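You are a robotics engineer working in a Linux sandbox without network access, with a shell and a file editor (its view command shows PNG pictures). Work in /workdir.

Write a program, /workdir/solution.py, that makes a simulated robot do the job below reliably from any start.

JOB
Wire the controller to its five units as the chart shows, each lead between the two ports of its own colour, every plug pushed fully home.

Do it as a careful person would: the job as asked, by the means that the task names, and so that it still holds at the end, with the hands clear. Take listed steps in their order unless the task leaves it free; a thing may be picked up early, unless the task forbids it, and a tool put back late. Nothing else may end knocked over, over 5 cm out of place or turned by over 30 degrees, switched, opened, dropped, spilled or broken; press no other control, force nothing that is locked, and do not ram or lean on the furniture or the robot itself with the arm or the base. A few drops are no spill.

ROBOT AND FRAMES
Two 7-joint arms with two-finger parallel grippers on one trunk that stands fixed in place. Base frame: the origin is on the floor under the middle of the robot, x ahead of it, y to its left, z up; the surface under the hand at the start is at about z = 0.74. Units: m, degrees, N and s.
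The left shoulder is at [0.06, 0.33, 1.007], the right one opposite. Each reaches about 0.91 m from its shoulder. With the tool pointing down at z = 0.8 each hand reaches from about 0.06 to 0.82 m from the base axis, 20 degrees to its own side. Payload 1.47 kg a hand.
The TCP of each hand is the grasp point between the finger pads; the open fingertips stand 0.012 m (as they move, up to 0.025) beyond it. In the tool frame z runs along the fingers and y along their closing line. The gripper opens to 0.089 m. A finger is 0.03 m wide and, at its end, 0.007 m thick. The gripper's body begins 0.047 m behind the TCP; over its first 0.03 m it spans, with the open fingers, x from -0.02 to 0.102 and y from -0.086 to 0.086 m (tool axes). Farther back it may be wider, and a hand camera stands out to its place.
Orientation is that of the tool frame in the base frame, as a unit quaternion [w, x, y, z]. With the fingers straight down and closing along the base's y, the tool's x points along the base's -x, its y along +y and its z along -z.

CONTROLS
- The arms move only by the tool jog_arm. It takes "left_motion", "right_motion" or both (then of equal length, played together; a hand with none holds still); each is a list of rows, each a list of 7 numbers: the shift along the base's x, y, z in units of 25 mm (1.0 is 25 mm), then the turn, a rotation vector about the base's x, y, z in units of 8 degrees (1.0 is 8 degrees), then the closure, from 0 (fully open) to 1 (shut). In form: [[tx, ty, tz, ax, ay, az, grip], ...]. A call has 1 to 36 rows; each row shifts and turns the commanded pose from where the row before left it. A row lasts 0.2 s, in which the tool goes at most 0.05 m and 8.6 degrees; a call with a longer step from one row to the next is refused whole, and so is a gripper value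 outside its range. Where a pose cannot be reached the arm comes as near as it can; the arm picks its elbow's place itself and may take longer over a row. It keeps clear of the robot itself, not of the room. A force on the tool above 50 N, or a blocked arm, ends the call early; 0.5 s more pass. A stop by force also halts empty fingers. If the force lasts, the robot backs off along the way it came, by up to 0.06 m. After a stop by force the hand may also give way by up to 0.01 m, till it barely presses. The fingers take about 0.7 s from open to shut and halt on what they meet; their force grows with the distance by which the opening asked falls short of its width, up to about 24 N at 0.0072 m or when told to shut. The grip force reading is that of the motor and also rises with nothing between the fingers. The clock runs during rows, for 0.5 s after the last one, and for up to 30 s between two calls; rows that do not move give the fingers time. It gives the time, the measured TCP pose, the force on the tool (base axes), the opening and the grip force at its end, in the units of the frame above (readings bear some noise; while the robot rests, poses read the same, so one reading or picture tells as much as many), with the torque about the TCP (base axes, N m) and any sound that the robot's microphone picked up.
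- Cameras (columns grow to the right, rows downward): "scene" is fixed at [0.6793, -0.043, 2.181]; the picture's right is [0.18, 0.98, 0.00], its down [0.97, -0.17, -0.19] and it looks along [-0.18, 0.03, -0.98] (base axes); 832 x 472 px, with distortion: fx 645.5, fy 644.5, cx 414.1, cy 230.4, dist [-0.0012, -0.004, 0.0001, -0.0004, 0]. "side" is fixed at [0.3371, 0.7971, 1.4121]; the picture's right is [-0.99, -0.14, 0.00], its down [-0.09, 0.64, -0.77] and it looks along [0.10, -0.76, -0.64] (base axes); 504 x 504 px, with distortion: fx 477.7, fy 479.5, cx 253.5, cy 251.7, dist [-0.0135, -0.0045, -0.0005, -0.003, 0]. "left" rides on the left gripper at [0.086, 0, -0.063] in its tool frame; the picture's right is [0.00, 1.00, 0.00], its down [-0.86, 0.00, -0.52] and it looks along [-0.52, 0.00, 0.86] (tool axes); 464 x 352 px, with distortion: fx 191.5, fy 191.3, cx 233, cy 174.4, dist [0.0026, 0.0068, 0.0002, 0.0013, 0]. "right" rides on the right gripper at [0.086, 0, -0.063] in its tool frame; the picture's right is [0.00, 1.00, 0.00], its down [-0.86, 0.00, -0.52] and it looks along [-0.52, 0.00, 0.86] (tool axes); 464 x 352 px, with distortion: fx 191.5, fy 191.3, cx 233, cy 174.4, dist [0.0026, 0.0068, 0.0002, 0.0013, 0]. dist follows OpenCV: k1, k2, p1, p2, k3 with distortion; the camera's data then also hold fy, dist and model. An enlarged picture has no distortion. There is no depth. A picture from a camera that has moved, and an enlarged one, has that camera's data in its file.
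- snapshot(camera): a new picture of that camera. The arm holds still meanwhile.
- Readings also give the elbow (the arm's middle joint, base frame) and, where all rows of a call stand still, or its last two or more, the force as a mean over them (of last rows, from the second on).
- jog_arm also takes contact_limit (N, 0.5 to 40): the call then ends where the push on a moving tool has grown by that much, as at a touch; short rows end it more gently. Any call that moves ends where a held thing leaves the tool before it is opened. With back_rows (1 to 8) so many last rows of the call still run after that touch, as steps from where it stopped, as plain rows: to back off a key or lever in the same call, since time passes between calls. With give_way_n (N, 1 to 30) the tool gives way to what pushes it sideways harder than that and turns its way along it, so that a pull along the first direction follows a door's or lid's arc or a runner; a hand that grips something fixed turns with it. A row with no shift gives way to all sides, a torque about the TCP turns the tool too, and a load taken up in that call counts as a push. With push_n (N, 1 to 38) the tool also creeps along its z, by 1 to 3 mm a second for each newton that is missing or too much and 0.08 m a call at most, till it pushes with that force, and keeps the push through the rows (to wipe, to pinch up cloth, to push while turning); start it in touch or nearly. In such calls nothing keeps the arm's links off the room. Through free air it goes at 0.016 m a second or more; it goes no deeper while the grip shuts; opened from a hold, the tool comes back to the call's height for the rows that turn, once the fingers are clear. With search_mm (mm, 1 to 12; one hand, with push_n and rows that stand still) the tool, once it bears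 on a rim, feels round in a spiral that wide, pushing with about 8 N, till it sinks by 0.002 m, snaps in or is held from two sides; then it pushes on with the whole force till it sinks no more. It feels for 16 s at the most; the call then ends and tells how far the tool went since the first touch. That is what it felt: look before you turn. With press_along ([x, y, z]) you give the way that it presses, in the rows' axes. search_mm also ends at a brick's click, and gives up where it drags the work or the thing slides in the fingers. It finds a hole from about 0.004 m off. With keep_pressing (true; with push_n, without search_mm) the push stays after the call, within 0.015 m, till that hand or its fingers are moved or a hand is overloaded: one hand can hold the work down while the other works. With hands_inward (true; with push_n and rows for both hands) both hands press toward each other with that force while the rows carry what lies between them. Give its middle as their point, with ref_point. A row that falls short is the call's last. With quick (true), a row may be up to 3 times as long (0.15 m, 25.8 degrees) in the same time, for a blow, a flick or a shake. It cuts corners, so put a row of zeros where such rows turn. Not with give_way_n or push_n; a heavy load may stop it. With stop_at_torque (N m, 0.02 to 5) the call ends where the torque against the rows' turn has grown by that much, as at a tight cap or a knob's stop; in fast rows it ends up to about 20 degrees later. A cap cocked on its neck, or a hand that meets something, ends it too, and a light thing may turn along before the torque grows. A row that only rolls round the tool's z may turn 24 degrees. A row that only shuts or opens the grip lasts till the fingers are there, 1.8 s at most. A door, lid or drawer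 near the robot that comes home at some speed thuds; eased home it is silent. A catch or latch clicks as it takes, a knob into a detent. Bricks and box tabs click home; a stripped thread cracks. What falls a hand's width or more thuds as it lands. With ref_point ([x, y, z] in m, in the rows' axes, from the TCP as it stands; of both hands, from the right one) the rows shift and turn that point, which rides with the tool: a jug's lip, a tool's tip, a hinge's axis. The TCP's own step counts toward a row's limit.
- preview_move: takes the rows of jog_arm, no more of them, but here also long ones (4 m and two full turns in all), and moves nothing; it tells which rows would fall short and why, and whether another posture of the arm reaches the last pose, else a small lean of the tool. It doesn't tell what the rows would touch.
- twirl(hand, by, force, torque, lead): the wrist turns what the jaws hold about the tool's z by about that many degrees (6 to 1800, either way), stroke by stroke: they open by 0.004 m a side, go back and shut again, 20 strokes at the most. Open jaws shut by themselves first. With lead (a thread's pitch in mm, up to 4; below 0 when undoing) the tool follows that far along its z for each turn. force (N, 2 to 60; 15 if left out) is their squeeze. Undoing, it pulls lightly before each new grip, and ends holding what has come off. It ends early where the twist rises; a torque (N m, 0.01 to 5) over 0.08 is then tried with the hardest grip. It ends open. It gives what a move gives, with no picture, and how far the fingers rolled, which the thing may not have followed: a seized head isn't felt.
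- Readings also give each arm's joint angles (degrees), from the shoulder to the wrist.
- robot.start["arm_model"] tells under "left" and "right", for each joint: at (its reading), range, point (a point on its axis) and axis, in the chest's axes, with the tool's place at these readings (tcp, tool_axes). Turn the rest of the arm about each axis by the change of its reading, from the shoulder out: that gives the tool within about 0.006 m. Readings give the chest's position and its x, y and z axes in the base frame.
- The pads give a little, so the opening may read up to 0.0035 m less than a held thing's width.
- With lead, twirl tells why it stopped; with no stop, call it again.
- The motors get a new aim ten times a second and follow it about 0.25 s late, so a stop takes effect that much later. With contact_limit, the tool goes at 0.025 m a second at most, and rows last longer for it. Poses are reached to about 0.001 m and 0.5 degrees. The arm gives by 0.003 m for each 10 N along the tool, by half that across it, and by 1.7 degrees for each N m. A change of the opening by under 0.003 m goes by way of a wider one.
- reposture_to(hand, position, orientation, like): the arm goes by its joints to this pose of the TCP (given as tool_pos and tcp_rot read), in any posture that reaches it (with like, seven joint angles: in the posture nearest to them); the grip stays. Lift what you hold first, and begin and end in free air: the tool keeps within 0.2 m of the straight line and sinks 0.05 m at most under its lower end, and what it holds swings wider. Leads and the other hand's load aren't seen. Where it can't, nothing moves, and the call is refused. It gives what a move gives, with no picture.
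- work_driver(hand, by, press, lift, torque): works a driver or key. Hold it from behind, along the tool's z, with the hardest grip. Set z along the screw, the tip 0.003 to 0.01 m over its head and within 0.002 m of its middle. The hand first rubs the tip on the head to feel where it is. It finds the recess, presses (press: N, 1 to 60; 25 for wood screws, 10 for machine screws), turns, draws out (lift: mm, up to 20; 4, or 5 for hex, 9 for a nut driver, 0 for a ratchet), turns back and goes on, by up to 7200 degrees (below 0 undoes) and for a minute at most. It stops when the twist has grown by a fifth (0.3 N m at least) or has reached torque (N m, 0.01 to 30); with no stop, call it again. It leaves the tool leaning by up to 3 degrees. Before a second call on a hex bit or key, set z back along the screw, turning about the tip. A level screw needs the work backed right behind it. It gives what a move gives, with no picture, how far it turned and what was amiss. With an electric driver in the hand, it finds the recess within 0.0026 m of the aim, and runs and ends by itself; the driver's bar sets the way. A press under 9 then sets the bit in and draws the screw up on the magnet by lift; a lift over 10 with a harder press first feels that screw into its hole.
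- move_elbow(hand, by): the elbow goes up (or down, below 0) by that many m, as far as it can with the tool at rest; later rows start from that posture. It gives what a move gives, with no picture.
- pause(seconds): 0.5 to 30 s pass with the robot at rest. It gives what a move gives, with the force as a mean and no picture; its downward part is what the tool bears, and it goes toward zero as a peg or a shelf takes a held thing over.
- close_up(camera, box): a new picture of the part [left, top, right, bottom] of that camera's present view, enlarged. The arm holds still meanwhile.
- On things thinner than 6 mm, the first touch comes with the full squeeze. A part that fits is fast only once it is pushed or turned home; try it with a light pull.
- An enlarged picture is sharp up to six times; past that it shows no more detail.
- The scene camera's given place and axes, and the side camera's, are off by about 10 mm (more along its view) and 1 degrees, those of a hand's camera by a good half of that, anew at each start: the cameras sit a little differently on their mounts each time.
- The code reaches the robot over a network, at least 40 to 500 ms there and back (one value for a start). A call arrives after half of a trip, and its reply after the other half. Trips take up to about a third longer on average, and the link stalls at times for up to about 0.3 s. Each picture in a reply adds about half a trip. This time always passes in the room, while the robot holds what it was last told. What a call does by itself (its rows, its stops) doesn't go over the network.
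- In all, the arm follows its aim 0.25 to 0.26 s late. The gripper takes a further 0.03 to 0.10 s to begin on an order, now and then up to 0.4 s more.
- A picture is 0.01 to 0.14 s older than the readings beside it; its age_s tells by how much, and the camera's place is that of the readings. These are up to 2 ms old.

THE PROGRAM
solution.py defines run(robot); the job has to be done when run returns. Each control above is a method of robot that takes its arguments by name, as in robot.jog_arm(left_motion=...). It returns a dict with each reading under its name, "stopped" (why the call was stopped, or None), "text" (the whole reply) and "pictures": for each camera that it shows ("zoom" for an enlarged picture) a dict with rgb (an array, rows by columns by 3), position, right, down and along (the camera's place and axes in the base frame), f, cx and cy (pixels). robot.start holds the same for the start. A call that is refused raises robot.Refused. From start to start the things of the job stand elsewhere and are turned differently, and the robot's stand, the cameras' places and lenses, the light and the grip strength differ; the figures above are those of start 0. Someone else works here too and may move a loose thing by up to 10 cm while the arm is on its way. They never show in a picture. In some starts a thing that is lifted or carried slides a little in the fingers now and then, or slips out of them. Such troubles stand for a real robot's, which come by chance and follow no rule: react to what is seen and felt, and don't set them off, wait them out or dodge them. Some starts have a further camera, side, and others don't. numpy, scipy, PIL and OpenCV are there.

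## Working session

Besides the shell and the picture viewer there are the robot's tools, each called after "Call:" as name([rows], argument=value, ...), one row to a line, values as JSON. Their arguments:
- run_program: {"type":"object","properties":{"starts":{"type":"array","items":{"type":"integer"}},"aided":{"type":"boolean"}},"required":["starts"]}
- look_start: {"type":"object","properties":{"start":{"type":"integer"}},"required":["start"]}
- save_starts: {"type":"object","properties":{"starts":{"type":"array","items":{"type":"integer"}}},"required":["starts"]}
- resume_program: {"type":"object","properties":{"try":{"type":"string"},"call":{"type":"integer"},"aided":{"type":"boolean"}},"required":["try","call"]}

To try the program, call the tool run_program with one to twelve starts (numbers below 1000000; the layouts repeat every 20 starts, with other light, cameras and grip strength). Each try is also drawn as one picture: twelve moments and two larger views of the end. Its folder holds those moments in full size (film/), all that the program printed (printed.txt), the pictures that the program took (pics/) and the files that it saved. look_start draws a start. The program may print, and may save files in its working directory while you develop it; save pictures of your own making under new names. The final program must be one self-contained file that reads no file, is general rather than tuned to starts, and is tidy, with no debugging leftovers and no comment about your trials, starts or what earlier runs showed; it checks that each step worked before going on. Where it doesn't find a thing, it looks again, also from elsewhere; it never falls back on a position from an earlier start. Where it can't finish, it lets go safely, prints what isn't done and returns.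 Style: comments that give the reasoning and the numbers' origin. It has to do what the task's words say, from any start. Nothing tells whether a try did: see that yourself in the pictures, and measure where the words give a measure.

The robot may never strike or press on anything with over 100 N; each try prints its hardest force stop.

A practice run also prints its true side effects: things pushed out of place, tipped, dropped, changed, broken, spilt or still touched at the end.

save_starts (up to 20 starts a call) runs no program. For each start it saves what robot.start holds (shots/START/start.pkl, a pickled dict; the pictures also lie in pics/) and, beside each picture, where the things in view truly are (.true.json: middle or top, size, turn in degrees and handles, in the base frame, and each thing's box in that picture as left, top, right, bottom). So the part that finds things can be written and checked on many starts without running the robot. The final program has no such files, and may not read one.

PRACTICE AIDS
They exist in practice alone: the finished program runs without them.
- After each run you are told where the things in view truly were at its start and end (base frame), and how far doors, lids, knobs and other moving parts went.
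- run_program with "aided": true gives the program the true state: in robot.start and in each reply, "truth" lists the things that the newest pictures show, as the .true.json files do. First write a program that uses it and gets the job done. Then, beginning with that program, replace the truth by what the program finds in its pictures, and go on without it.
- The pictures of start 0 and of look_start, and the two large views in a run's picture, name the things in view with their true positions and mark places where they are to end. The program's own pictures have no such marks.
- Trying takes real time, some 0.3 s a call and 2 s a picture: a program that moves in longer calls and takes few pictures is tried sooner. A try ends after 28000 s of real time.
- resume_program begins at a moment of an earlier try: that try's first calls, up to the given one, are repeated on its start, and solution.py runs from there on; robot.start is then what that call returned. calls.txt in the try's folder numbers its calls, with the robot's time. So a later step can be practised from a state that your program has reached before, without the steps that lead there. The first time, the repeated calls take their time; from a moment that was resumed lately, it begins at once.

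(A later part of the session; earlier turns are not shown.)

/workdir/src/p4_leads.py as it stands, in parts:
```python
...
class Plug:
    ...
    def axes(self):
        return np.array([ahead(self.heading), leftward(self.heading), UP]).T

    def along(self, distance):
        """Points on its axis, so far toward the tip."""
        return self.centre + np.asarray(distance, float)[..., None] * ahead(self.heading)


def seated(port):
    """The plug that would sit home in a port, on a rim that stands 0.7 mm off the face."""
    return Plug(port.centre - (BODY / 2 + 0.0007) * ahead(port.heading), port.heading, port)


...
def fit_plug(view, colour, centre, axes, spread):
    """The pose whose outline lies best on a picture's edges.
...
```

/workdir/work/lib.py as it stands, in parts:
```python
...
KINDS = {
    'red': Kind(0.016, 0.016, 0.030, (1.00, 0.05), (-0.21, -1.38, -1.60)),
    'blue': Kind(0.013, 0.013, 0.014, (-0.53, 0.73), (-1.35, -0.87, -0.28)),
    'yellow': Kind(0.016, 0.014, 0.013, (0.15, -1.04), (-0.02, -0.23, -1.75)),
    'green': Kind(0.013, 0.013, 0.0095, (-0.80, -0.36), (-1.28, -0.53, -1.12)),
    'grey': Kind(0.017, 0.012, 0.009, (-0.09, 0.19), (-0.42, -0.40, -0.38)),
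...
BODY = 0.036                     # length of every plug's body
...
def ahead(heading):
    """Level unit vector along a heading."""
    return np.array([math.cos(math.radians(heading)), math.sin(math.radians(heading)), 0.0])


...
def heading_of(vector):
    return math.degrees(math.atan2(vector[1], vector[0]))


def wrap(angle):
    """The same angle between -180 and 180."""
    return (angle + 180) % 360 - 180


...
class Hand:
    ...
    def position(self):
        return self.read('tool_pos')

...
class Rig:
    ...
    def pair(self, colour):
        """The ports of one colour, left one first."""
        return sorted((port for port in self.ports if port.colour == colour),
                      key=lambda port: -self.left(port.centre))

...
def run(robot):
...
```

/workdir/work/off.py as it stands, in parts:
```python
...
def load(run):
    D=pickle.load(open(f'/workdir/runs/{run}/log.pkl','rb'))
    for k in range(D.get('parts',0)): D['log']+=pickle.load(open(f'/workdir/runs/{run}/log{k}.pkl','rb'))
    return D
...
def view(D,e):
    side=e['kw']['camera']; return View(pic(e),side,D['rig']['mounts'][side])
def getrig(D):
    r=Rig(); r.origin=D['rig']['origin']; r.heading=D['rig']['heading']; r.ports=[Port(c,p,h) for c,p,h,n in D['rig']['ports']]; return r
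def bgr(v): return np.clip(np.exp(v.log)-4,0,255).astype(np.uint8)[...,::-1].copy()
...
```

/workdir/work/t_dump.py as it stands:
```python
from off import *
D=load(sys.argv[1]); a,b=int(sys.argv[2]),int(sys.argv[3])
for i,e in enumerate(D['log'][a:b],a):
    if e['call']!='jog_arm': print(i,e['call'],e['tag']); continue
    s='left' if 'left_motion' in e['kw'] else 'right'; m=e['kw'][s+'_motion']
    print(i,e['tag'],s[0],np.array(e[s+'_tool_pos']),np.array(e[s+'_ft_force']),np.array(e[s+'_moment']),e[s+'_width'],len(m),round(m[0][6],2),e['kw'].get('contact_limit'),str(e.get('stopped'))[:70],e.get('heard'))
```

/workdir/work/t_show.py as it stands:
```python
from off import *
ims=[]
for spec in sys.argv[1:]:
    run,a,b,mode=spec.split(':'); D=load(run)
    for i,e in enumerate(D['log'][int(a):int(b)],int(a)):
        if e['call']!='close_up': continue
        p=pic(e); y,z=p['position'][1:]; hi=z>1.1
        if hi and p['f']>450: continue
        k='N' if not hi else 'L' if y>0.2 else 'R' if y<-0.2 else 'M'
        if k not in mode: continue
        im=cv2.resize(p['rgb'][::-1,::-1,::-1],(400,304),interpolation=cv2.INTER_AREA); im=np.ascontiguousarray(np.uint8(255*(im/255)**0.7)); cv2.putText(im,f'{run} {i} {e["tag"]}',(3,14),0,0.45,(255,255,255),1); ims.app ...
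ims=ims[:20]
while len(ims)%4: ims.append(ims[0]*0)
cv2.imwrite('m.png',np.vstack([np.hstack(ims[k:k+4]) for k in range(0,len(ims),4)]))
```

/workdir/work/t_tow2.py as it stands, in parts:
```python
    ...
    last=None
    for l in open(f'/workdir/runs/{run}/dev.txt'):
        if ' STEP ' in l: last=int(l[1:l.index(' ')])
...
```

```bash
cd /workdir; for s in 59 69 71 207 52 74 73; do echo "== $s"; grep -h "SNAGTEST\|STOPPED\|POP\|TOWED\|BAIT\|OUT\|EXC" runs/026_start$s/dev.txt | cut -c1-230; done
```

```text
== 59
[122 t=231.4] TOWED [ 0.3594 -0.2368  0.7465] 24 [-0.0458 -0.02    0.    ] [ 0.3132 -0.2568  0.8696]
[182 t=335.7] BAIT blue -0.061 0.111
[233 t=462.9] SNAGTEST green [([3.0, 1.0, 1.0], 0.77, True), ([2.0, -2.0, 2.0], 0.77, False), ([1.0, -1.0, 0.0], 0.87, False)]
[287 t=567.6] BAIT red -0.123 0.12
[338 t=693.8] POP release
[340 t=702.3] SNAGTEST grey [([2.0, -0.0, -0.0], 0.77, True), ([2.0, 0.0, 0.0], 0.77, False), ([8.0, 1.0, -4.0], 0.87, False), ([0.0, -0.0, 0.0], 0.85, False), ([-0.0, -0.0, 1.0], 1.04, False)]
[465 t=948.9] TOWED [ 0.3967 -0.0933  0.7468] -14 [-0.0117 -0.0486  0.    ] [ 0.3842 -0.1404  0.8701]
[572 t=1177.7] TOWED [ 0.4563 -0.0075  0.7465] -19 [-0.0472  0.0164  0.    ] [0.4094 0.0105 0.8703]
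[628 t=1291.7] TOWED [0.4265 0.101  0.7465] 6 [-0.0494  0.0078  0.    ] [0.3783 0.1088 0.8703]
[697 t=1431.9] POP tow
[700 t=1435.5] TOWED [ 0.5394 -0.0654  0.746 ] 13 [-0.0488 -0.011   0.    ] [ 0.4904 -0.0762  0.8699]
[822 t=1670.0] TOWED [0.486  0.4577 0.7469] 44 [-0.0357 -0.035   0.    ] [0.4511 0.4228 0.8709]
[940 t=1892.9] OUT Setback: fake.
[940 t=1892.9] OUT Setback: fake.
[940 t=1892.9] OUT Setback: a cable runs across the blue plug.
[940 t=1892.9] OUT Setback: fake.
[940 t=1892.9] OUT Setback: the hand could not get down to the grey plug.
[940 t=1892.9] OUT Setback: fake.
[940 t=1892.9] OUT Not done. These leads are not fully plugged in: yellow.
== 69
[94 t=168.7] TOWED [0.4148 0.3192 0.7469] 26 [-0.0449 -0.022   0.    ] [0.4144 0.3173 0.8717]
[206 t=392.1] SNAGTEST red [([0.0, 0.0, 4.0], 0.77, True), ([1.0, 0.0, 4.0], 0.77, False), ([-0.0, 0.0, 0.0], 0.87, False)]
[266 t=510.4] TOWED [0.3636 0.0098 0.7462] 13 [-0.0478  0.0146  0.    ] [0.3173 0.0241 0.8704]
[338 t=653.0] SNAGTEST blue [([3.0, 1.0, 0.0], 0.77, True), ([2.0, -0.0, 1.0], 0.77, False), ([0.0, -1.0, -1.0], 0.87, False)]
[441 t=849.4] TOWED [0.343  0.227  0.7461] 25 [-0.017 -0.047  0.   ] [0.3256 0.1811 0.8685]
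[558 t=1069.7] BAIT green -0.206 0.11
[625 t=1194.1] BAIT grey -0.261 0.148
[655 t=1256.4] TOWED [ 0.4035 -0.2299  0.7465] 16 [-0.0481 -0.0137  0.    ] [ 0.3553 -0.2434  0.8695]
[676 t=1297.1] TOWED [ 0.2735 -0.0998  0.746 ] 48 [-0.01  -0.049  0.   ] [ 0.2636 -0.1502  0.87  ]
[715 t=1372.5] TOWED [ 0.3707 -0.2382  0.7465] 36 [-0.0404 -0.0294  0.    ] [ 0.3299 -0.269   0.8666]
[817 t=1564.6] STOPPED wire stopped in row 2 (right hand): the force on the tool passed its limit at 70 N (the readings are from after the stop); the commanded pose is now the measured one
[834 t=1600.3] TOWED [ 0.4483 -0.1838  0.746 ] 160 [ 0.0471 -0.0169  0.    ] [ 0.4494 -0.1845  0.8709]
[938 t=1794.5] TOWED [ 0.4464 -0.1806  0.746 ] 158 [ 0.0464 -0.0185  0.    ] [ 0.447  -0.1793  0.8705]
[967 t=1845.3] OUT Setback: fake.
[967 t=1845.3] OUT Setback: fake.
[967 t=1845.3] OUT Setback: fake.
[967 t=1845.3] OUT Setback: a cable runs across the green plug.
[967 t=1845.3] OUT Setback: fake.
[967 t=1845.3] OUT Setback: a cable runs across the green plug.
[967 t=1845.3] OUT Setback: the grey plug does not sit between the fingers.
[967 t=1845.3] OUT Setback: the grey plug does not sit between the fingers.
[967 t=1845.3] OUT Setback: fake.
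[967 t=1845.3] OUT Setback: no lead that is left can be seen and taken.
[967 t=1845.3] OUT Setback: the grey plug does not sit between the fingers.
[967 t=1845.3] OUT Setback: the grey plug does not sit between the fingers.
[967 t=1845.3] OUT Setback: a cable runs across the grey plug.
[967 t=1845.3] OUT Not done. These leads are not fully plugged in: grey.
== 71
[152 t=289.0] BAIT yellow 0.266 0.18
[204 t=418.2] SNAGTEST red [([3.0, 2.0, 1.0], 0.77, True), ([2.0, -0.0, 1.0], 0.77, False), ([16.0, -1.0, -8.0], 0.87, False), ([0.0, -1.0, -0.0], 0.85, False), ([-0.0, 0.0, 0.0], 1.04, False)]
[238 t=487.1] TOWED [ 0.4091 -0.2507  0.7465] -26 [-0.049   0.0098  0.    ] [ 0.4087 -0.249   0.87  ]
[286 t=582.6] BAIT grey 0.05 0.088
[337 t=692.8] SNAGTEST blue [([5.0, 0.0, 0.0], 0.77, True), ([2.0, -1.0, 2.0], 0.77, False), ([0.0, -0.0, 0.0], 0.87, False)]
[355 t=728.1] TOWED [ 0.477  -0.1989  0.746 ] -28 [-0.0017  0.05    0.    ] [ 0.4746 -0.1524  0.8697]
[369 t=758.6] STOPPED grip stopped in row 2 (left hand): the held thing left the tool; the commanded pose is now the measured one
[372 t=764.9] STOPPED carry stopped in row 8 (left hand): the arm was blocked; the commanded pose is now the measured one
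[408 t=836.5] TOWED [0.4084 0.0054 0.746 ] 7 [-0.0496 -0.0064  0.    ] [ 0.3586 -0.001   0.8699]
[442 t=906.5] TOWED [0.4084 0.0044 0.746 ] 29 [-0.0439 -0.0239  0.    ] [ 0.3637 -0.0187  0.8697]
[458 t=946.2] TOWED [ 0.3948 -0.0016  0.746 ] 33 [-0.0336 -0.0371  0.    ] [ 0.3613 -0.0397  0.8702]
[495 t=1021.8] TOWED [ 0.3649 -0.0369  0.746 ] 30 [-0.0431 -0.0253  0.    ] [ 0.3222 -0.0622  0.8691]
[643 t=1310.2] TOWED [0.3919 0.2194 0.7469] -15 [-0.0482  0.0132  0.    ] [0.3433 0.2327 0.8692]
[786 t=1580.3] OUT Setback: fake.
[786 t=1580.3] OUT Setback: a cable runs across the grey plug.
[786 t=1580.3] OUT Setback: the left hand was stopped: stopped in row 8 (left hand): the arm was blocked; the commanded pose is now the measured one.
[786 t=1580.3] OUT Setback: a cable runs across the grey plug.
[786 t=1580.3] OUT Setback: a cable runs across the grey plug.
[786 t=1580.3] OUT Setback: a cable runs across the grey plug.
[786 t=1580.3] OUT Setback: fake.
[786 t=1580.3] OUT Setback: fake.
[786 t=1580.3] OUT All five leads are plugged in.
== 207
[169 t=308.1] TOWED [0.4561 0.0215 0.746 ] 15 [-0.0483 -0.0128  0.    ] [0.4086 0.0086 0.8698]
[208 t=377.2] BAIT green -0.244 0.167
[271 t=491.5] TOWED [ 0.3558 -0.2547  0.7465] -8 [-0.0496 -0.0063  0.    ] [ 0.3063 -0.2612  0.8694]
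[323 t=590.7] BAIT red -0.056 0.097
[374 t=693.1] SNAGTEST green [([0.0, -0.0, 2.0], 0.77, True), ([0.0, 0.0, 3.0], 0.77, False), ([1.0, 0.0, 1.0], 0.87, False)]
[391 t=728.7] TOWED [0.406  0.1475 0.7479] 41 [-0.0473  0.0162  0.    ] [0.3598 0.1628 0.8701]
[427 t=796.5] TOWED [ 0.4259 -0.0401  0.7479] -27 [-0.0446  0.0226  0.    ] [ 0.3813 -0.0178  0.8695]
[488 t=908.1] TOWED [0.3989 0.3351 0.7469] 22 [-0.0464 -0.0186  0.    ] [0.3522 0.3176 0.8696]
[642 t=1194.8] TOWED [0.435  0.1067 0.7479] -43 [-0.0367  0.0339  0.    ] [0.3989 0.1411 0.8703]
[679 t=1269.8] SNAGTEST red [([-1.0, 0.0, 1.0], 0.77, False), ([-0.0, 0.0, -1.0], 0.77, False), ([-0.0, 0.0, 0.0], 0.87, False)]
[843 t=1559.0] TOWED [ 0.4892 -0.1122  0.746 ] 17 [-0.0477 -0.015   0.    ] [ 0.4866 -0.1132  0.8692]
[868 t=1603.2] TOWED [ 0.4905 -0.1044  0.746 ] 26 [-0.0449 -0.0221  0.    ] [ 0.4892 -0.1043  0.87  ]
[893 t=1646.0] TOWED [ 0.4909 -0.0947  0.746 ] 23 [-0.0461 -0.0194  0.    ] [ 0.4882 -0.0956  0.8705]
[938 t=1719.7] OUT Setback: fake.
[938 t=1719.7] OUT Setback: a cable runs across the green plug.
[938 t=1719.7] OUT Setback: a cable runs across the red plug.
[938 t=1719.7] OUT Setback: a cable runs across the red plug.
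[938 t=1719.7] OUT Setback: fake.
[938 t=1719.7] OUT Setback: fake.
[938 t=1719.7] OUT Setback: fake.
[938 t=1719.7] OUT Setback: the hand could not get down to the grey plug.
[938 t=1719.7] OUT Setback: the hand could not get down to the grey plug.
[938 t=1719.7] OUT Setback: no lead that is left can be seen and taken.
[938 t=1719.7] OUT Not done. These leads are not fully plugged in: grey.
== 52
[74 t=128.3] TOWED [0.4846 0.3378 0.7469] -7 [-0.0496  0.0062  0.    ] [0.4359 0.3421 0.8705]
[122 t=226.9] BAIT yellow 0.275 0.174
[257 t=511.5] SNAGTEST red [([3.0, 1.0, 0.0], 0.77, True), ([3.0, 0.0, 1.0], 0.77, False), ([-0.0, -1.0, -0.0], 0.87, False)]
[278 t=554.0] TOWED [ 0.345  -0.1046  0.7465] 44 [-0.05    0.0012  0.    ] [ 0.2936 -0.1024  0.8688]
[343 t=692.4] SNAGTEST blue [([0.0, -0.0, -1.0], 0.77, False), ([0.0, 0.0, -1.0], 0.77, False), ([-0.0, -1.0, -0.0], 0.87, False)]
[443 t=893.2] TOWED [0.3563 0.1854 0.7469] 42 [-0.0371 -0.0336  0.    ] [0.3188 0.1524 0.8701]
[532 t=1065.1] BAIT green -0.159 0.18
[612 t=1225.7] TOWED [ 0.3318 -0.2719  0.7465] 12 [-0.0475  0.0156  0.    ] [ 0.2819 -0.2557  0.8702]
[638 t=1271.9] TOWED [ 0.2715 -0.3189  0.7461] 95 [ 0.0453 -0.0211  0.    ] [ 0.2714 -0.3196  0.87  ]
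[654 t=1298.3] TOWED [ 0.272  -0.3192  0.7461] 99 [ 0.0466 -0.0182  0.    ] [ 0.2714 -0.319   0.87  ]
[680 t=1344.5] TOWED [ 0.2719 -0.3189  0.7461] 98 [ 0.0462 -0.0191  0.    ] [ 0.2716 -0.3194  0.87  ]
[733 t=1445.4] TOWED [ 0.2523 -0.2124  0.746 ] -93 [0.0488 0.0107 0.    ] [ 0.2544 -0.2131  0.8702]
[818 t=1608.1] TOWED [ 0.4042 -0.4106  0.746 ] -45 [-0.0352  0.0355  0.    ] [ 0.3697 -0.3757  0.8695]
[868 t=1700.2] OUT Setback: fake.
[868 t=1700.2] OUT Setback: fake.
[868 t=1700.2] OUT Setback: fake.
[868 t=1700.2] OUT Setback: a cable runs across the green plug.
[868 t=1700.2] OUT Setback: the hand could not get down to the green plug.
[868 t=1700.2] OUT Setback: fake.
[868 t=1700.2] OUT Setback: the hand could not get down to the green plug.
[868 t=1700.2] OUT Setback: the hand could not get down to the grey plug.
[868 t=1700.2] OUT Setback: fake.
[868 t=1700.2] OUT All five leads are plugged in.
== 74
[143 t=238.1] TOWED [ 0.4316 -0.2054  0.7465] 9 [-0.0494 -0.0076  0.    ] [ 0.3807 -0.2137  0.8714]
[281 t=483.5] BAIT green -0.366 0.111
[368 t=640.5] TOWED [ 0.395 -0.112  0.746] -25 [-0.0454  0.0208  0.    ] [ 0.3502 -0.0899  0.869 ]
[376 t=658.6] BAIT blue -0.246 0.167
[553 t=991.1] TOWED [0.4161 0.0284 0.7469] -10 [-0.0498 -0.0041  0.    ] [0.367  0.0273 0.8675]
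[620 t=1119.4] SNAGTEST yellow [([3.0, -1.0, 0.0], 0.77, True), ([2.0, -0.0, 1.0], 0.77, False), ([0.0, 0.0, 1.0], 0.87, False)]
[708 t=1272.7] SNAGTEST red [([1.0, 0.0, -0.0], 0.77, True), ([-0.0, 1.0, -0.0], 0.77, False), ([-0.0, -1.0, -0.0], 0.87, False)]
[745 t=1338.4] TOWED [ 0.3505 -0.2068  0.7465] -20 [-0.0471  0.0168  0.    ] [ 0.3039 -0.1904  0.8703]
[764 t=1371.7] TOWED [ 0.4186 -0.3734  0.7465] -7 [-0.0497  0.0058  0.    ] [ 0.3707 -0.3684  0.8697]
[875 t=1565.1] TOWED [ 0.3308 -0.1449  0.7465] -20 [-0.0469  0.0173  0.    ] [ 0.3307 -0.1448  0.8717]
[933 t=1671.4] TOWED [0.3027 0.0206 0.7465] -56 [-0.0278  0.0416  0.    ] [0.2741 0.0634 0.8693]
[1048 t=1854.3] OUT Setback: fake.
[1048 t=1854.3] OUT Setback: the grey plug sits too badly in the fingers.
[1048 t=1854.3] OUT Setback: the right hand cannot get to [ 0.52 -0.35  0.86].
[1048 t=1854.3] OUT Setback: fake.
[1048 t=1854.3] OUT Setback: fake.
[1048 t=1854.3] OUT Setback: a cable runs across the blue plug.
[1048 t=1854.3] OUT Setback: fake.
[1048 t=1854.3] OUT Setback: a cable runs across the blue plug.
[1048 t=1854.3] OUT Setback: fake.
[1048 t=1854.3] OUT All five leads are plugged in.
== 73
[75 t=107.8] TOWED [ 0.4272 -0.0691  0.7461] -28 [0.0115 0.0487 0.    ] [ 0.4388 -0.0207  0.8704]
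[229 t=380.5] TOWED [ 0.4968 -0.0575  0.746 ] 33 [-0.0418 -0.0275  0.    ] [ 0.4557 -0.0847  0.8709]
[367 t=628.0] TOWED [ 0.4695 -0.0228  0.7465] -50 [-0.0322  0.0382  0.    ] [0.4367 0.015  0.8685]
[452 t=781.5] SNAGTEST green [([0.0, -0.0, 0.0], 0.77, False), ([-1.0, -0.0, 0.0], 0.77, False), ([-0.0, 0.0, -0.0], 0.87, False)]
[534 t=931.1] SNAGTEST grey [([2.0, 0.0, 0.0], 0.77, True), ([3.0, 0.0, 0.0], 0.77, False), ([12.0, 1.0, -6.0], 0.87, False), ([-0.0, -0.0, 0.0], 0.85, False), ([1.0, 0.0, -0.0], 1.04, False)]
[554 t=965.0] TOWED [0.4391 0.0165 0.7465] -55 [-0.0289  0.0408  0.    ] [0.4105 0.0561 0.8701]
[709 t=1222.6] TOWED [0.2825 0.186  0.7479] -2 [0.0021 0.05   0.    ] [0.2855 0.2361 0.8705]
[774 t=1331.0] BAIT red 0.193 0.168
[924 t=1586.4] TOWED [ 0.5387 -0.3757  0.746 ] -31 [-0.0429  0.0256  0.    ] [ 0.538  -0.3747  0.8706]
[942 t=1616.8] TOWED [ 0.5385 -0.3762  0.746 ] -32 [-0.0424  0.0265  0.    ] [ 0.537  -0.3743  0.8706]
[966 t=1656.3] TOWED [ 0.5377 -0.3766  0.746 ] -31 [-0.0427  0.026   0.    ] [ 0.5363 -0.3766  0.8705]
[987 t=1697.2] POP tow
[990 t=1700.2] TOWED [ 0.5399 -0.1185  0.746 ] 35 [-0.0469 -0.0173  0.    ] [ 0.4933 -0.1356  0.8699]
[1047 t=1793.6] POP tow
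[1050 t=1796.8] TOWED [ 0.5389 -0.3778  0.746 ] -27 [-0.0447  0.0224  0.    ] [ 0.4952 -0.3555  0.8703]
[1106 t=1883.7] OUT Setback: fake.
[1106 t=1883.7] OUT Setback: fake.
[1106 t=1883.7] OUT Setback: fake.
[1106 t=1883.7] OUT Setback: fake.
[1106 t=1883.7] OUT Setback: fake.
[1106 t=1883.7] OUT Setback: the hand could not get down to the grey plug.
[1106 t=1883.7] OUT Setback: fake.
[1106 t=1883.7] OUT Setback: the hand could not get down to the grey plug.
[1106 t=1883.7] OUT Setback: the hand could not get down to the grey plug.
[1106 t=1883.7] OUT Setback: the hand could not get down to the grey plug.
[1106 t=1883.7] OUT Not done. These leads are not fully plugged in: grey.
```

```bash
cd /workdir/work; (python3 t_dump.py 026_start69 796 822 | cut -c1-190; sed -n '/^\[7[89][0-9] /,/^\[83[0-9] /p' ../runs/026_start69/dev.txt | cut -c1-170) & (python3 t_dump.py 026_start73 852 906 | cut -c1-170 > /tmp/a73) & wait; echo; sed -n '/^\[8[3-9][0-9] /,/^\[94[0-9] /p' ../runs/026_start73/dev.txt | cut -c1-170 | head -40; echo; sed -n '/^\[7[6-9][0-9] /,/^\[86[0-9] /p' ../runs/026_start207/dev.txt | cut -c1-170 | head -40
```

```text
796 grip r [ 0.343 -0.167  0.791] [ 0.3 -0.3  0.6] [ 0.01 -0.01  0.  ] 0.0639 6 0.29 6 None None
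797 grip r [ 0.348 -0.166  0.77 ] [ 0.  -0.6  0.2] [0.01 0.   0.04] 0.0639 7 0.29 6 None None
798 grip r [ 0.345 -0.166  0.77 ] [ 0.7  0.4 -0.1] [-0.03 -0.04  0.  ] 0.0639 2 0.29 None None None
799 grip r [ 0.347 -0.164  0.774] [-6.3 -3.7 19.1] [-0.25 -0.12 -0.11] 0.0385 2 1.0 None None None
800 close_up examine
801 wire r [ 0.35  -0.162  0.777] [-6.4  1.1 13.8] [-0.12  0.01 -0.06] 0.0288 2 1.0 4 stopped in row 2 (right hand): the force on the tool changed by as muc None
802 release r [ 0.35  -0.163  0.777] [-0.4 -0.8 -0.5] [-0.02 -0.02  0.03] 0.041 2 0.54 None None None
803 release r [ 0.349 -0.165  0.866] [ 0.3 -0.9  0.4] [ 0.02 -0.03 -0.02] 0.041 7 0.54 None None None
804 look_over r [ 0.451 -0.31   1.101] [1.  0.3 0.9] [ 0.   -0.03 -0.01] 0.089 16 0.0 None None None
805 close_up look_over
806 close_up look_over
807 look_over r [ 0.45  -0.01   1.096] [ 0.3 -0.3 -0.5] [0.01 0.   0.02] 0.089 9 0.0 None None None
808 close_up look_over
809 take r [ 0.35  -0.17   0.871] [ 0.8 -0.1 -0.4] [ 0.04 -0.02  0.02] 0.0619 16 0.3 None None None
810 close_up take
811 grip r [ 0.35  -0.17   0.871] [0.7 0.2 0.2] [ 0.   -0.01  0.02] 0.0626 2 0.29 None None None
812 grip r [ 0.35  -0.166  0.791] [-0.4  0.3  0.2] [ 0.02  0.   -0.02] 0.0626 6 0.29 6 None None
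813 grip r [ 0.353 -0.165  0.77 ] [-0.4  0.1 -0.3] [ 0.01  0.   -0.02] 0.0626 7 0.29 6 None None
814 grip r [ 0.351 -0.166  0.771] [ 0.3 -0.2  0.5] [-0.03 -0.02 -0.03] 0.0629 2 0.29 None None None
815 grip r [ 0.352 -0.164  0.773] [-5.9 -0.8 18.4] [-0.18 -0.12 -0.02] 0.0388 2 1.0 None None None
816 close_up examine
817 wire r [ 0.356 -0.163  0.775] [-1.7  0.3  8.4] [ 0.01  0.14 -0.03] 0.0377 2 1.0 4 stopped in row 2 (right hand): the force on the tool passed its limit  None
818 release r [ 0.356 -0.161  0.776] [-0.8  0.2 -0.6] [-0.02 -0.01  0.02] 0.0493 2 0.44 None None None
819 release r [ 0.355 -0.164  0.869] [0.4 0.  0. ] [-0.02  0.01  0.  ] 0.0493 7 0.44 None None None
820 look_over r [ 0.451 -0.311  1.097] [-0.4  0.2  1.1] [ 0.02 -0.02 -0.02] 0.0889 17 0.0 None None None
821 close_up look_over
[785 t=1501.7] PUSHED grey True [ 0.3  0.3 -0.1] [-1.9 -1.2  0.4] ['snap', None]
[788 t=1504.8] GAP grey 0.02 0.46
[793 t=1512.1] SEEN grey(-0.096,0.019,0P)(-0.159,0.221,176)
[793 t=1512.1] STEP grey ('right', '(-0.159,0.221,176)', '(-0.333,0.130,-19)')
[801 t=1529.8] TROUBLE in examine the grey plug does not sit between the fingers
[801 t=1529.8] TROUBLE in grip the grey plug does not sit between the fingers
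[801 t=1529.8] TROUBLE in take the grey plug does not sit between the fingers
[809 t=1544.0] SEEN grey(-0.096,0.019,0P)(-0.160,0.215,172)
[809 t=1544.0] COVERS {}
[809 t=1544.0] PLAN [('grey', 'wire')] 0.0
[809 t=1544.0] STEP grey ('right', '(-0.160,0.215,172)', '(-0.333,0.130,-19)')
[817 t=1562.1] TROUBLE in examine the grey plug does not sit between the fingers
[817 t=1562.1] TROUBLE in grip the grey plug does not sit between the fingers
[817 t=1562.1] TROUBLE in take the grey plug does not sit between the fingers
[817 t=1564.6] STOPPED wire stopped in row 2 (right hand): the force on the tool passed its limit at 70 N (the readings are from after the stop); the commanded pose is no
[825 t=1577.6] SEEN grey(-0.096,0.019,0P)(-0.157,0.214,168)
[825 t=1577.6] COVERS {}
[825 t=1577.6] PLAN [('grey', 'wire')] 0.0
[825 t=1577.6] STEP grey ('right', '(-0.157,0.214,168)', '(-0.333,0.130,-19)')
[827 t=1585.8] TROUBLE in grip fake
[827 t=1585.8] TROUBLE in take fake
[834 t=1600.3] TOWED [ 0.4483 -0.1838  0.746 ] 160 [ 0.0471 -0.0169  0.    ] [ 0.4494 -0.1845  0.8709]

[832 t=1437.3] PUSHED red True [ 0.3 -0.7  0.1] [-1.4 -0.3 -0.7] ['snap', None]
[835 t=1440.0] GAP red 0.05 0.46
[840 t=1447.4] SEEN red(0.325,0.020,-0P)(0.168,0.158,-31)
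[840 t=1447.4] STEP red ('left', '(0.168,0.158,-31)', '(0.096,0.019,0P)')
[840 t=1447.4] COVERS {}
[848 t=1462.7] HOLD red [-2.7  0.2 22. ] [-0.5  0.8] 0.016 [0.53 0.54]
[852 t=1469.1] HOLD red [-2.7  0.5 22. ] [-0.7  1.1] 0.016 [0.56 0.56]
[855 t=1478.7] PUSHED red True [ 0.2 -0.2 -0.2] [-0.8  0.9 -1.3] ['snap', None]
[858 t=1481.3] GAP red 0.36 0.49
[865 t=1491.9] GAP grey None 0.15
[867 t=1494.9] GAP green 0.44 0.56
[869 t=1497.6] GAP yellow 0.33 0.61
[873 t=1502.9] GAP grey None 0.1
[875 t=1505.7] GAP green 0.94 0.49
[881 t=1515.3] HOLD green [-2.7  0.2 23.9] [0.1 0.6] 0.0132 [0.56 0.56]
[883 t=1520.1] PUSHED green True [-0.6 -0.3  0.1] [-0.8  0.5  0.1] [None, None]
[886 t=1522.8] GAP green 0.2 0.56
[888 t=1525.3] GAP yellow 0.26 0.59
[891 t=1532.3] GAP blue 0.37 0.5
[893 t=1534.4] GAP red 0.28 0.48
[895 t=1537.7] GAP blue -0.22 0.49
[897 t=1540.5] GAP red 0.2 0.49
[904 t=1550.3] SEEN grey(-0.389,0.007,-11)(-0.111,0.006,21)
[904 t=1550.3] COVERS {}
[904 t=1550.3] PLAN [('grey', 'wire')] 0.0
[904 t=1550.3] STEP grey ('right', '(-0.389,0.007,-11)', '(-0.385,0.018,0P)')
[913 t=1567.4] TROUBLE in grip the hand could not get down to the grey plug
[913 t=1567.4] TROUBLE in take the hand could not get down to the grey plug
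[924 t=1586.4] TOWED [ 0.5387 -0.3757  0.746 ] -31 [-0.0429  0.0256  0.    ] [ 0.538  -0.3747  0.8706]
[929 t=1591.2] SEEN grey(-0.389,0.008,-10)(-0.082,0.009,18)
[929 t=1591.2] COVERS {}
[929 t=1591.2] PLAN [('grey', 'wire')] 0.0
[929 t=1591.2] STEP grey ('right', '(-0.389,0.008,-10)', '(-0.333,0.130,-21)')
[931 t=1597.9] TROUBLE in grip fake
[931 t=1597.9] TROUBLE in take fake
[942 t=1616.8] TOWED [ 0.5385 -0.3762  0.746 ] -32 [-0.0424  0.0265  0.    ] [ 0.537  -0.3743  0.8706]

[762 t=1419.8] GAP blue -0.18 0.49
[768 t=1430.6] SEEN blue(0.048,0.019,0P)(0.168,0.089,16)
[768 t=1430.6] STEP blue ('left', '(0.168,0.089,16)', '(0.215,0.019,0P)')
[776 t=1447.2] HOLD blue [-2.3 -0.3 23.7] [-1.1 -0.4] 0.0128 [0.42 0.46]
[780 t=1453.8] HOLD blue [-2.4  0.3 23.7] [-1.7 -0.7] 0.0129 [0.5  0.51]
[784 t=1463.7] PUSHED blue True [ 1.2 -0.  -0.5] [-3.2  2.5  1. ] ['snap', None]
[787 t=1466.5] GAP blue -0.45 0.46
[793 t=1475.9] GAP grey 0.34 0.4
[795 t=1478.9] GAP green 0.62 0.51
[797 t=1481.9] GAP yellow 0.24 0.56
[801 t=1487.4] GAP grey None 0.17
[803 t=1490.1] GAP green 2.01 0.46
[808 t=1499.0] HOLD green [-3.3  0.1 23.6] [ 1.  -1.3] 0.0132 [0.49 0.53]
[810 t=1504.0] PUSHED green False [-1.   0.6  0.1] [-0.1  0.1  0. ] [None, None]
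[813 t=1506.8] GAP green 0.63 0.53
[815 t=1509.2] GAP yellow 0.11 0.56
[818 t=1515.8] GAP blue -0.2 0.45
[820 t=1518.2] GAP red -0.21 0.43
[822 t=1522.8] GAP blue -0.52 0.46
[824 t=1525.7] GAP red 0.05 0.46
[831 t=1535.8] SEEN grey(-0.385,0.019,0P)(-0.107,0.010,8)
[831 t=1535.8] COVERS {}
[831 t=1535.8] PLAN [('grey', 'wire')] 0.0
[831 t=1535.8] STEP grey ('right', '(-0.107,0.010,8)', '(-0.096,0.019,0P)')
[833 t=1541.2] TROUBLE in grip fake
[833 t=1541.2] TROUBLE in take fake
[843 t=1559.0] TOWED [ 0.4892 -0.1122  0.746 ] 17 [-0.0477 -0.015   0.    ] [ 0.4866 -0.1132  0.8692]
[848 t=1564.5] SEEN grey(-0.385,0.019,0P)(-0.106,0.009,6)
[848 t=1564.5] COVERS {}
[848 t=1564.5] PLAN [('grey', 'wire')] 0.0
[848 t=1564.5] STEP grey ('left', '(-0.106,0.009,6)', '(-0.096,0.019,0P)')
[858 t=1585.2] TROUBLE in grip the hand could not get down to the grey plug
[858 t=1585.2] TROUBLE in take the hand could not get down to the grey plug
[868 t=1603.2] TOWED [ 0.4905 -0.1044  0.746 ] 26 [-0.0449 -0.0221  0.    ] [ 0.4892 -0.1043  0.87  ]
```

```bash
cd /workdir/work; python3 t_show.py 026_start69:785:826:NM 026_start73:872:915:NR 026_start207:795:835:NM
```

```text
(no output)
```

View /workdir/work/m.png

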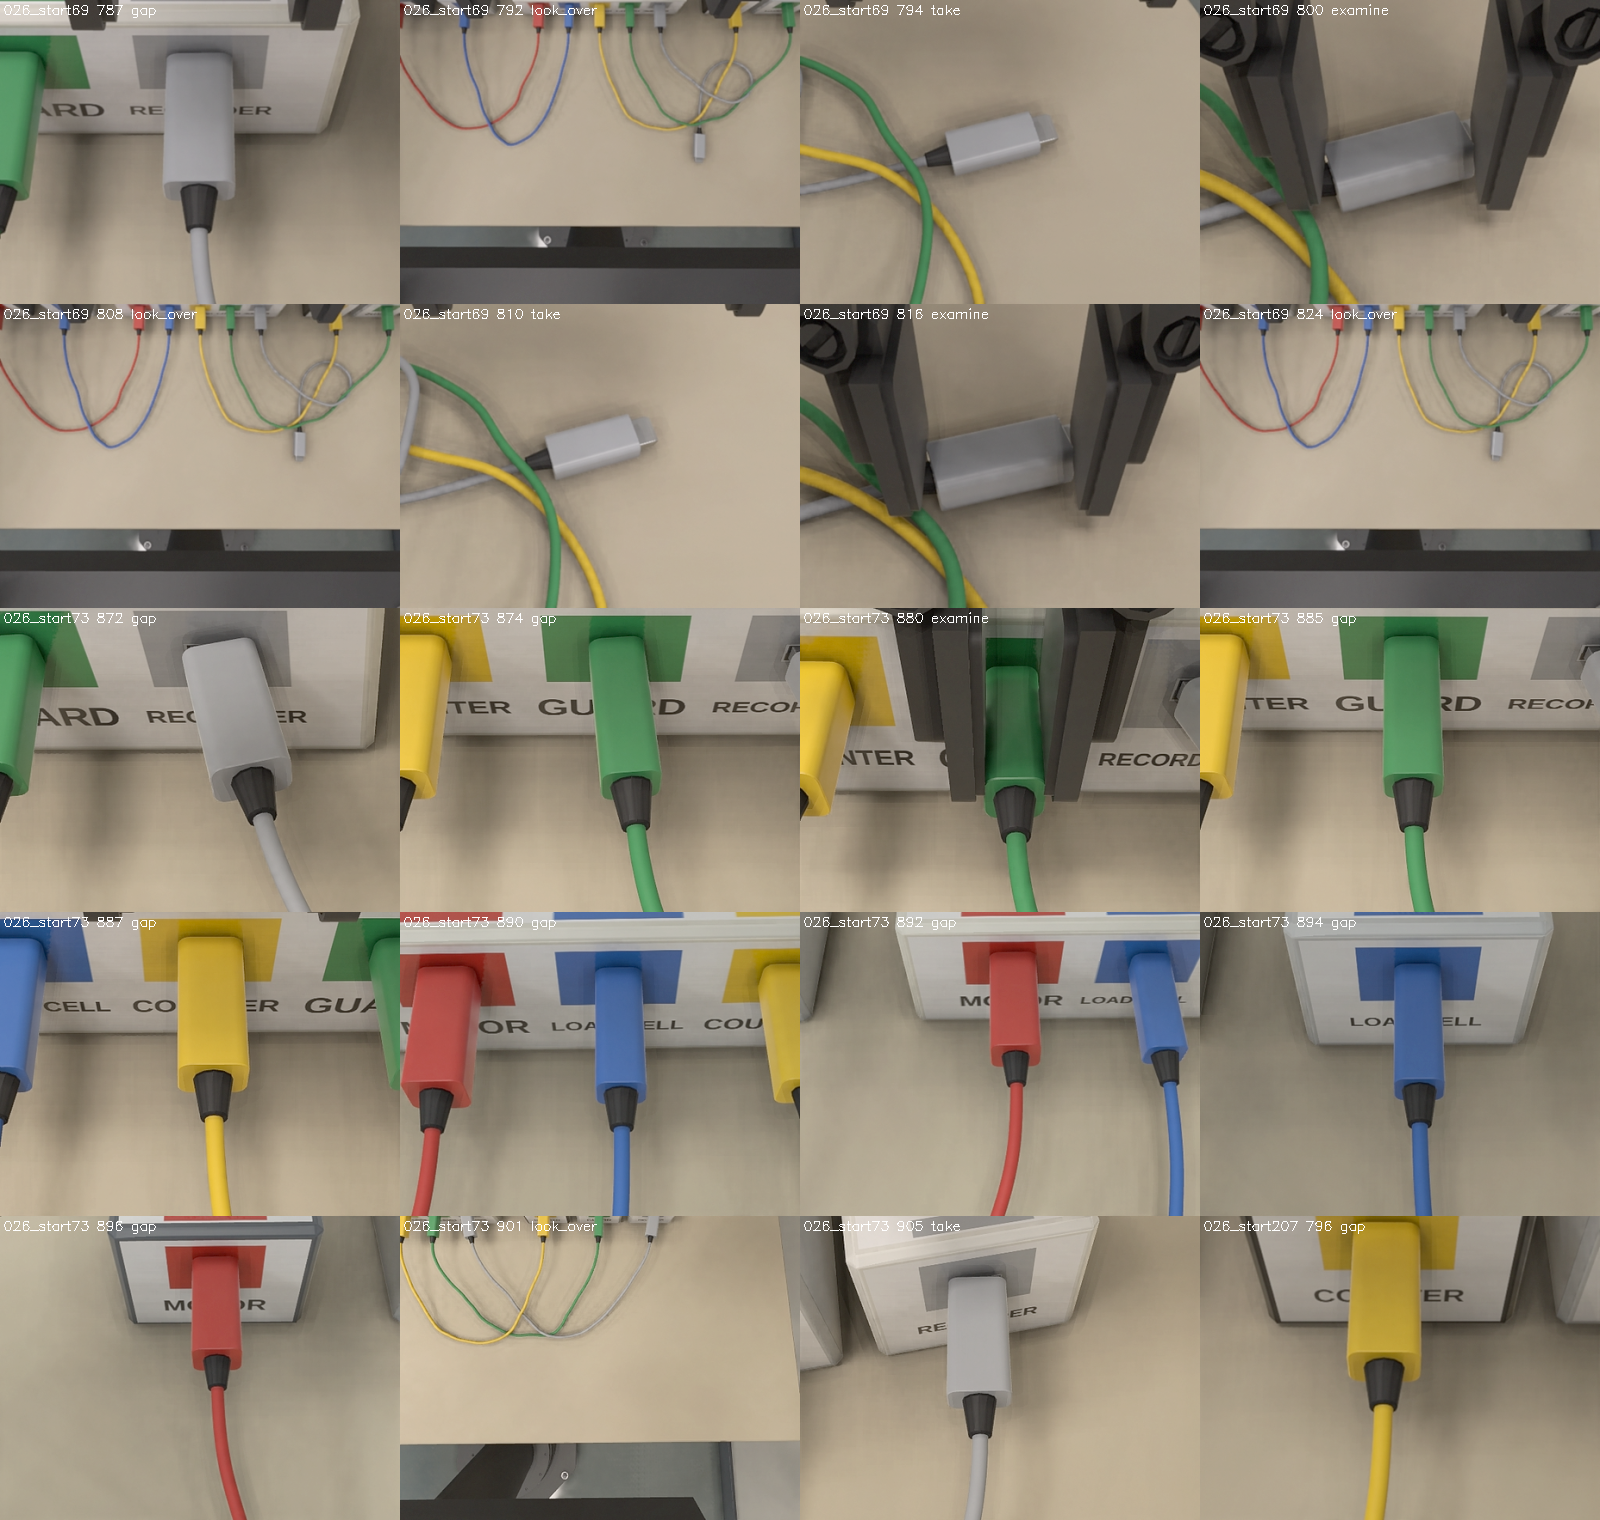

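```bash
cd /workdir/work; cp -r ../src src_026; grep -n "FITTING_PLUG =" -B3 ../src/*.py; grep -n "def fit_plug" -A14 ../src/p4_leads.py; cat > t_cock.py <<'E'
from off import *
from multiprocessing import Pool
def work(run):
    D=load(run); rig=getrig(D); out=[]
    for l in open(f'/workdir/runs/{run}/dev.txt'):
        if ' GAP ' not in l or 'None' not in l: continue
        i=int(l[1:l.index(' ')]); c=l.split()[3]
        es=[(k,e) for k,e in enumerate(D['log'][:i]) if e['call']=='close_up' and e['tag']=='gap'][-2:]
        for k,e in es:
            v=view(D,e); port=min(rig.pair(c),key=lambda p:abs(p.centre[1]-v.position[1])); kind=KINDS[c]; home=seated(port)
            t=time.time()
            ends=[Plug(port.centre,port.heading+turn) for turn in (-18,-9,9,18)]
            fits=[fit_plug(v,c,p.along(-BODY/2-0.002),p.axes,[0.003,0.002,0.002,6,6,6]) for p in ends]
            f=max(fits,key=lambda f:f.score)
            cocked=abs(ahead(port.heading)@f.axes[:,1:])@[kind.width/2,kind.height/2]
            im=np.ascontiguousarray(cv2.resize(bgr(v)[::-1,::-1],(200,152))); cv2.putText(im,f'{run[2:3]+run[9:]} {k} {f.score:.2f}',(2,12),0,0.45,(0,0,255),1)
            out.append((f'{run} {k} {c} score {f.score:.2f} rear {f.rear:.2f} yaw {wrap(heading_of(f.axes[:,0])-port.heading):.0f} gap {((home.centre-f.centre)@ahead(port.heading)+cocked)*1e3:.1f} {time.time()-t:.1f}s',im))
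    return out
import time
runs=[d.split('/')[-1] for d in sorted(glob.glob('/workdir/runs/0[12][235689]_start*'))[::-1] if os.path.exists(d+'/dev.txt') and any(' GAP ' in l and 'None' in l for l in open(d+'/dev.txt'))][:8]
print(runs)
with Pool(4) as p: R=[x for r in p.map(work,runs) for x in r]
for s,_ in R: print(s)
ims=[im for _,im in R][:48]
while len(ims)%8: ims.append(ims[0]*0)
cv2.imwrite('m.png',np.vstack([np.hstack(ims[k:k+8]) for k in range(0,len(ims),8)]))
E
sed -i '1a import os' t_cock.py; timeout 200 python3 t_cock.py
```

```text
../src/p4_leads.py-278-
../src/p4_leads.py-279-CORNER = 0.003                   # radius of a body's long edges
../src/p4_leads.py-280-BOOT_RADII = 0.0044, 0.0029      # at the body and at the cable
../src/p4_leads.py:281:FITTING_PLUG = 0.28              # fit_plug scores 0.4 or more on a plug, 0.1 on an empty port
319:def fit_plug(view, colour, centre, axes, spread):
320-    """The pose whose outline lies best on a picture's edges.
321-
322-    spread: by how much it may differ from the given pose, in three shifts and three turns
323-    along the plug's own axes. Each round scatters poses round the best ones so far and
324-    judges them in a sharper picture."""
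325-    strokes, black = outline(colour)
326-    millimetre = view.f * 0.001 / np.linalg.norm(centre - view.position)
327-    image = np.exp(view.log - np.nanmean(view.sample(view.log, centre + strokes[:, 0] @ axes.T)))
328-    random = np.random.default_rng(0)
329-    mean, scatter = np.zeros(6), np.eye(6)
330-    for count in range(14):
331-        reach = millimetre * max(min(400 * max(spread[:3]), 2.5) * 0.75 ** count, 0.25)
332-        blurred = cv2.GaussianBlur(image, (0, 0), max(0.6 * reach, 1.0))
333-        tries = random.multivariate_normal(mean, scatter, 480)
['026_start74', '026_start73', '026_start69', '026_start59', '026_start207', '025_start75', '025_start71', '025_start70']
026_start74 241 grey score 0.13 rear 0.07 yaw 19 gap 2.2 5.2s
026_start74 243 grey score 0.14 rear 0.09 yaw -17 gap -2.6 4.7s
026_start74 323 grey score 0.13 rear 0.09 yaw -16 gap 2.9 4.6s
026_start74 325 grey score 0.12 rear 0.09 yaw -10 gap 5.3 4.8s
026_start73 862 grey score 0.46 rear 0.49 yaw -10 gap 5.0 5.1s
026_start73 864 grey score 0.42 rear 0.44 yaw -10 gap 4.8 4.8s
026_start73 870 grey score 0.41 rear 0.49 yaw 15 gap 4.3 5.2s
026_start73 872 grey score 0.49 rear 0.50 yaw 15 gap 4.4 5.9s
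026_start73 991 grey score 0.47 rear 0.47 yaw -11 gap 4.7 4.3s
026_start73 993 grey score 0.38 rear 0.47 yaw -10 gap 4.8 4.6s
026_start73 1009 grey score 0.14 rear 0.08 yaw 15 gap 2.5 4.4s
026_start73 1011 grey score 0.14 rear 0.17 yaw 7 gap -6.6 5.1s
026_start73 1051 grey score 0.14 rear 0.08 yaw 14 gap 3.0 6.3s
026_start73 1053 grey score 0.15 rear 0.20 yaw 0 gap -8.0 6.1s
026_start73 1059 grey score 0.14 rear 0.08 yaw 16 gap 3.0 5.4s
026_start73 1061 grey score 0.14 rear 0.16 yaw 1 gap -7.1 4.8s
026_start73 1079 grey score 0.14 rear 0.08 yaw 14 gap 2.3 4.5s
026_start73 1081 grey score 0.14 rear 0.05 yaw -6 gap 1.6 3.4s
026_start73 1087 grey score 0.14 rear 0.08 yaw 17 gap 1.7 2.3s
026_start73 1089 grey score 0.13 rear 0.04 yaw -5 gap 1.8 2.5s
026_start69 843 grey score 0.12 rear 0.08 yaw -18 gap 2.3 4.7s
026_start69 845 grey score 0.12 rear 0.08 yaw -7 gap 4.7 5.1s
026_start69 942 grey score 0.12 rear 0.07 yaw 16 gap 2.2 5.0s
026_start69 944 grey score 0.11 rear 0.07 yaw 8 gap 0.1 6.0s
026_start59 361 grey score 0.16 rear 0.10 yaw -13 gap 6.7 5.0s
026_start59 363 grey score 0.15 rear 0.08 yaw -6 gap 7.4 5.1s
026_start59 377 yellow score 0.16 rear 0.10 yaw 17 gap 1.2 4.3s
026_start59 379 yellow score 0.21 rear 0.17 yaw 21 gap -3.7 4.5s
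026_start59 381 grey score 0.43 rear 0.46 yaw 20 gap 4.8 5.5s
026_start59 383 grey score 0.39 rear 0.51 yaw 17 gap 5.4 4.2s
026_start59 399 yellow score 0.16 rear 0.07 yaw 22 gap 2.2 4.2s
026_start59 401 yellow score 0.17 rear 0.08 yaw 8 gap 0.9 5.5s
026_start59 403 blue score 0.10 rear 0.06 yaw 13 gap -3.3 4.8s
026_start59 405 blue score 0.15 rear 0.06 yaw -5 gap -3.8 5.6s
026_start59 407 red score 0.16 rear 0.06 yaw -9 gap -1.6 5.2s
026_start59 409 red score 0.16 rear 0.12 yaw -22 gap -2.9 4.1s
026_start59 411 blue score 0.08 rear 0.06 yaw -21 gap -4.5 4.3s
026_start59 413 blue score 0.13 rear 0.07 yaw -14 gap -3.9 4.1s
026_start59 415 red score 0.16 rear 0.11 yaw -3 gap -4.2 3.5s
026_start59 417 red score 0.19 rear 0.11 yaw -6 gap -4.7 2.7s
026_start59 701 grey score 0.16 rear 0.10 yaw -13 gap 8.3 2.9s
026_start59 703 grey score 0.17 rear 0.16 yaw 21 gap -2.8 2.8s
026_start59 707 yellow score 0.16 rear 0.10 yaw -11 gap 0.5 1.9s
026_start59 709 yellow score 0.17 rear 0.16 yaw 1 gap -8.7 1.9s
026_start59 711 grey score 0.15 rear 0.08 yaw -18 gap 2.2 2.1s
026_start59 713 grey score 0.14 rear 0.10 yaw 1 gap -3.2 2.0s
026_start59 729 yellow score 0.16 rear 0.07 yaw 23 gap 2.2 1.9s
026_start59 731 yellow score 0.18 rear 0.08 yaw 8 gap 1.0 2.1s
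026_start59 887 yellow score 0.17 rear 0.10 yaw 25 gap 2.9 2.4s
026_start59 889 yellow score 0.19 rear 0.11 yaw -10 gap 1.5 2.1s
026_start59 896 yellow score 0.17 rear 0.07 yaw 22 gap 2.0 2.5s
026_start59 898 yellow score 0.18 rear 0.08 yaw 8 gap 1.2 2.1s
026_start59 917 yellow score 0.17 rear 0.10 yaw 23 gap 2.7 2.6s
026_start59 919 yellow score 0.19 rear 0.11 yaw -9 gap 1.3 2.9s
026_start59 926 yellow score 0.16 rear 0.07 yaw 21 gap 1.8 3.0s
026_start59 928 yellow score 0.18 rear 0.08 yaw 8 gap 0.8 2.8s
026_start207 798 grey score 0.44 rear 0.49 yaw 7 gap 3.0 5.3s
026_start207 800 grey score 0.44 rear 0.49 yaw 7 gap 2.4 5.4s
026_start207 919 grey score 0.43 rear 0.47 yaw -11 gap 4.3 5.3s
026_start207 921 grey score 0.36 rear 0.44 yaw -10 gap 2.9 5.0s
025_start75 553 grey score 0.10 rear 0.01 yaw 6 gap 5.5 4.4s
025_start75 555 grey score 0.13 rear 0.12 yaw 19 gap -1.1 5.6s
025_start71 627 yellow score 0.14 rear 0.07 yaw 22 gap 2.3 5.8s
025_start71 629 yellow score 0.17 rear 0.14 yaw 17 gap -2.5 5.7s
025_start71 669 yellow score 0.15 rear 0.10 yaw 22 gap 2.5 5.9s
025_start71 671 yellow score 0.17 rear 0.14 yaw 17 gap -3.5 5.9s
025_start71 954 green score 0.10 rear 0.05 yaw 18 gap 2.5 4.1s
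025_start71 956 green score 0.12 rear 0.15 yaw 33 gap 2.0 3.9s
025_start71 982 green score 0.10 rear 0.05 yaw 22 gap 1.9 4.0s
025_start71 984 green score 0.11 rear 0.14 yaw 35 gap 3.4 2.9s
025_start70 267 grey score 0.13 rear 0.07 yaw 17 gap 2.6 6.4s
025_start70 269 grey score 0.14 rear 0.13 yaw 14 gap -6.1 6.4s
```

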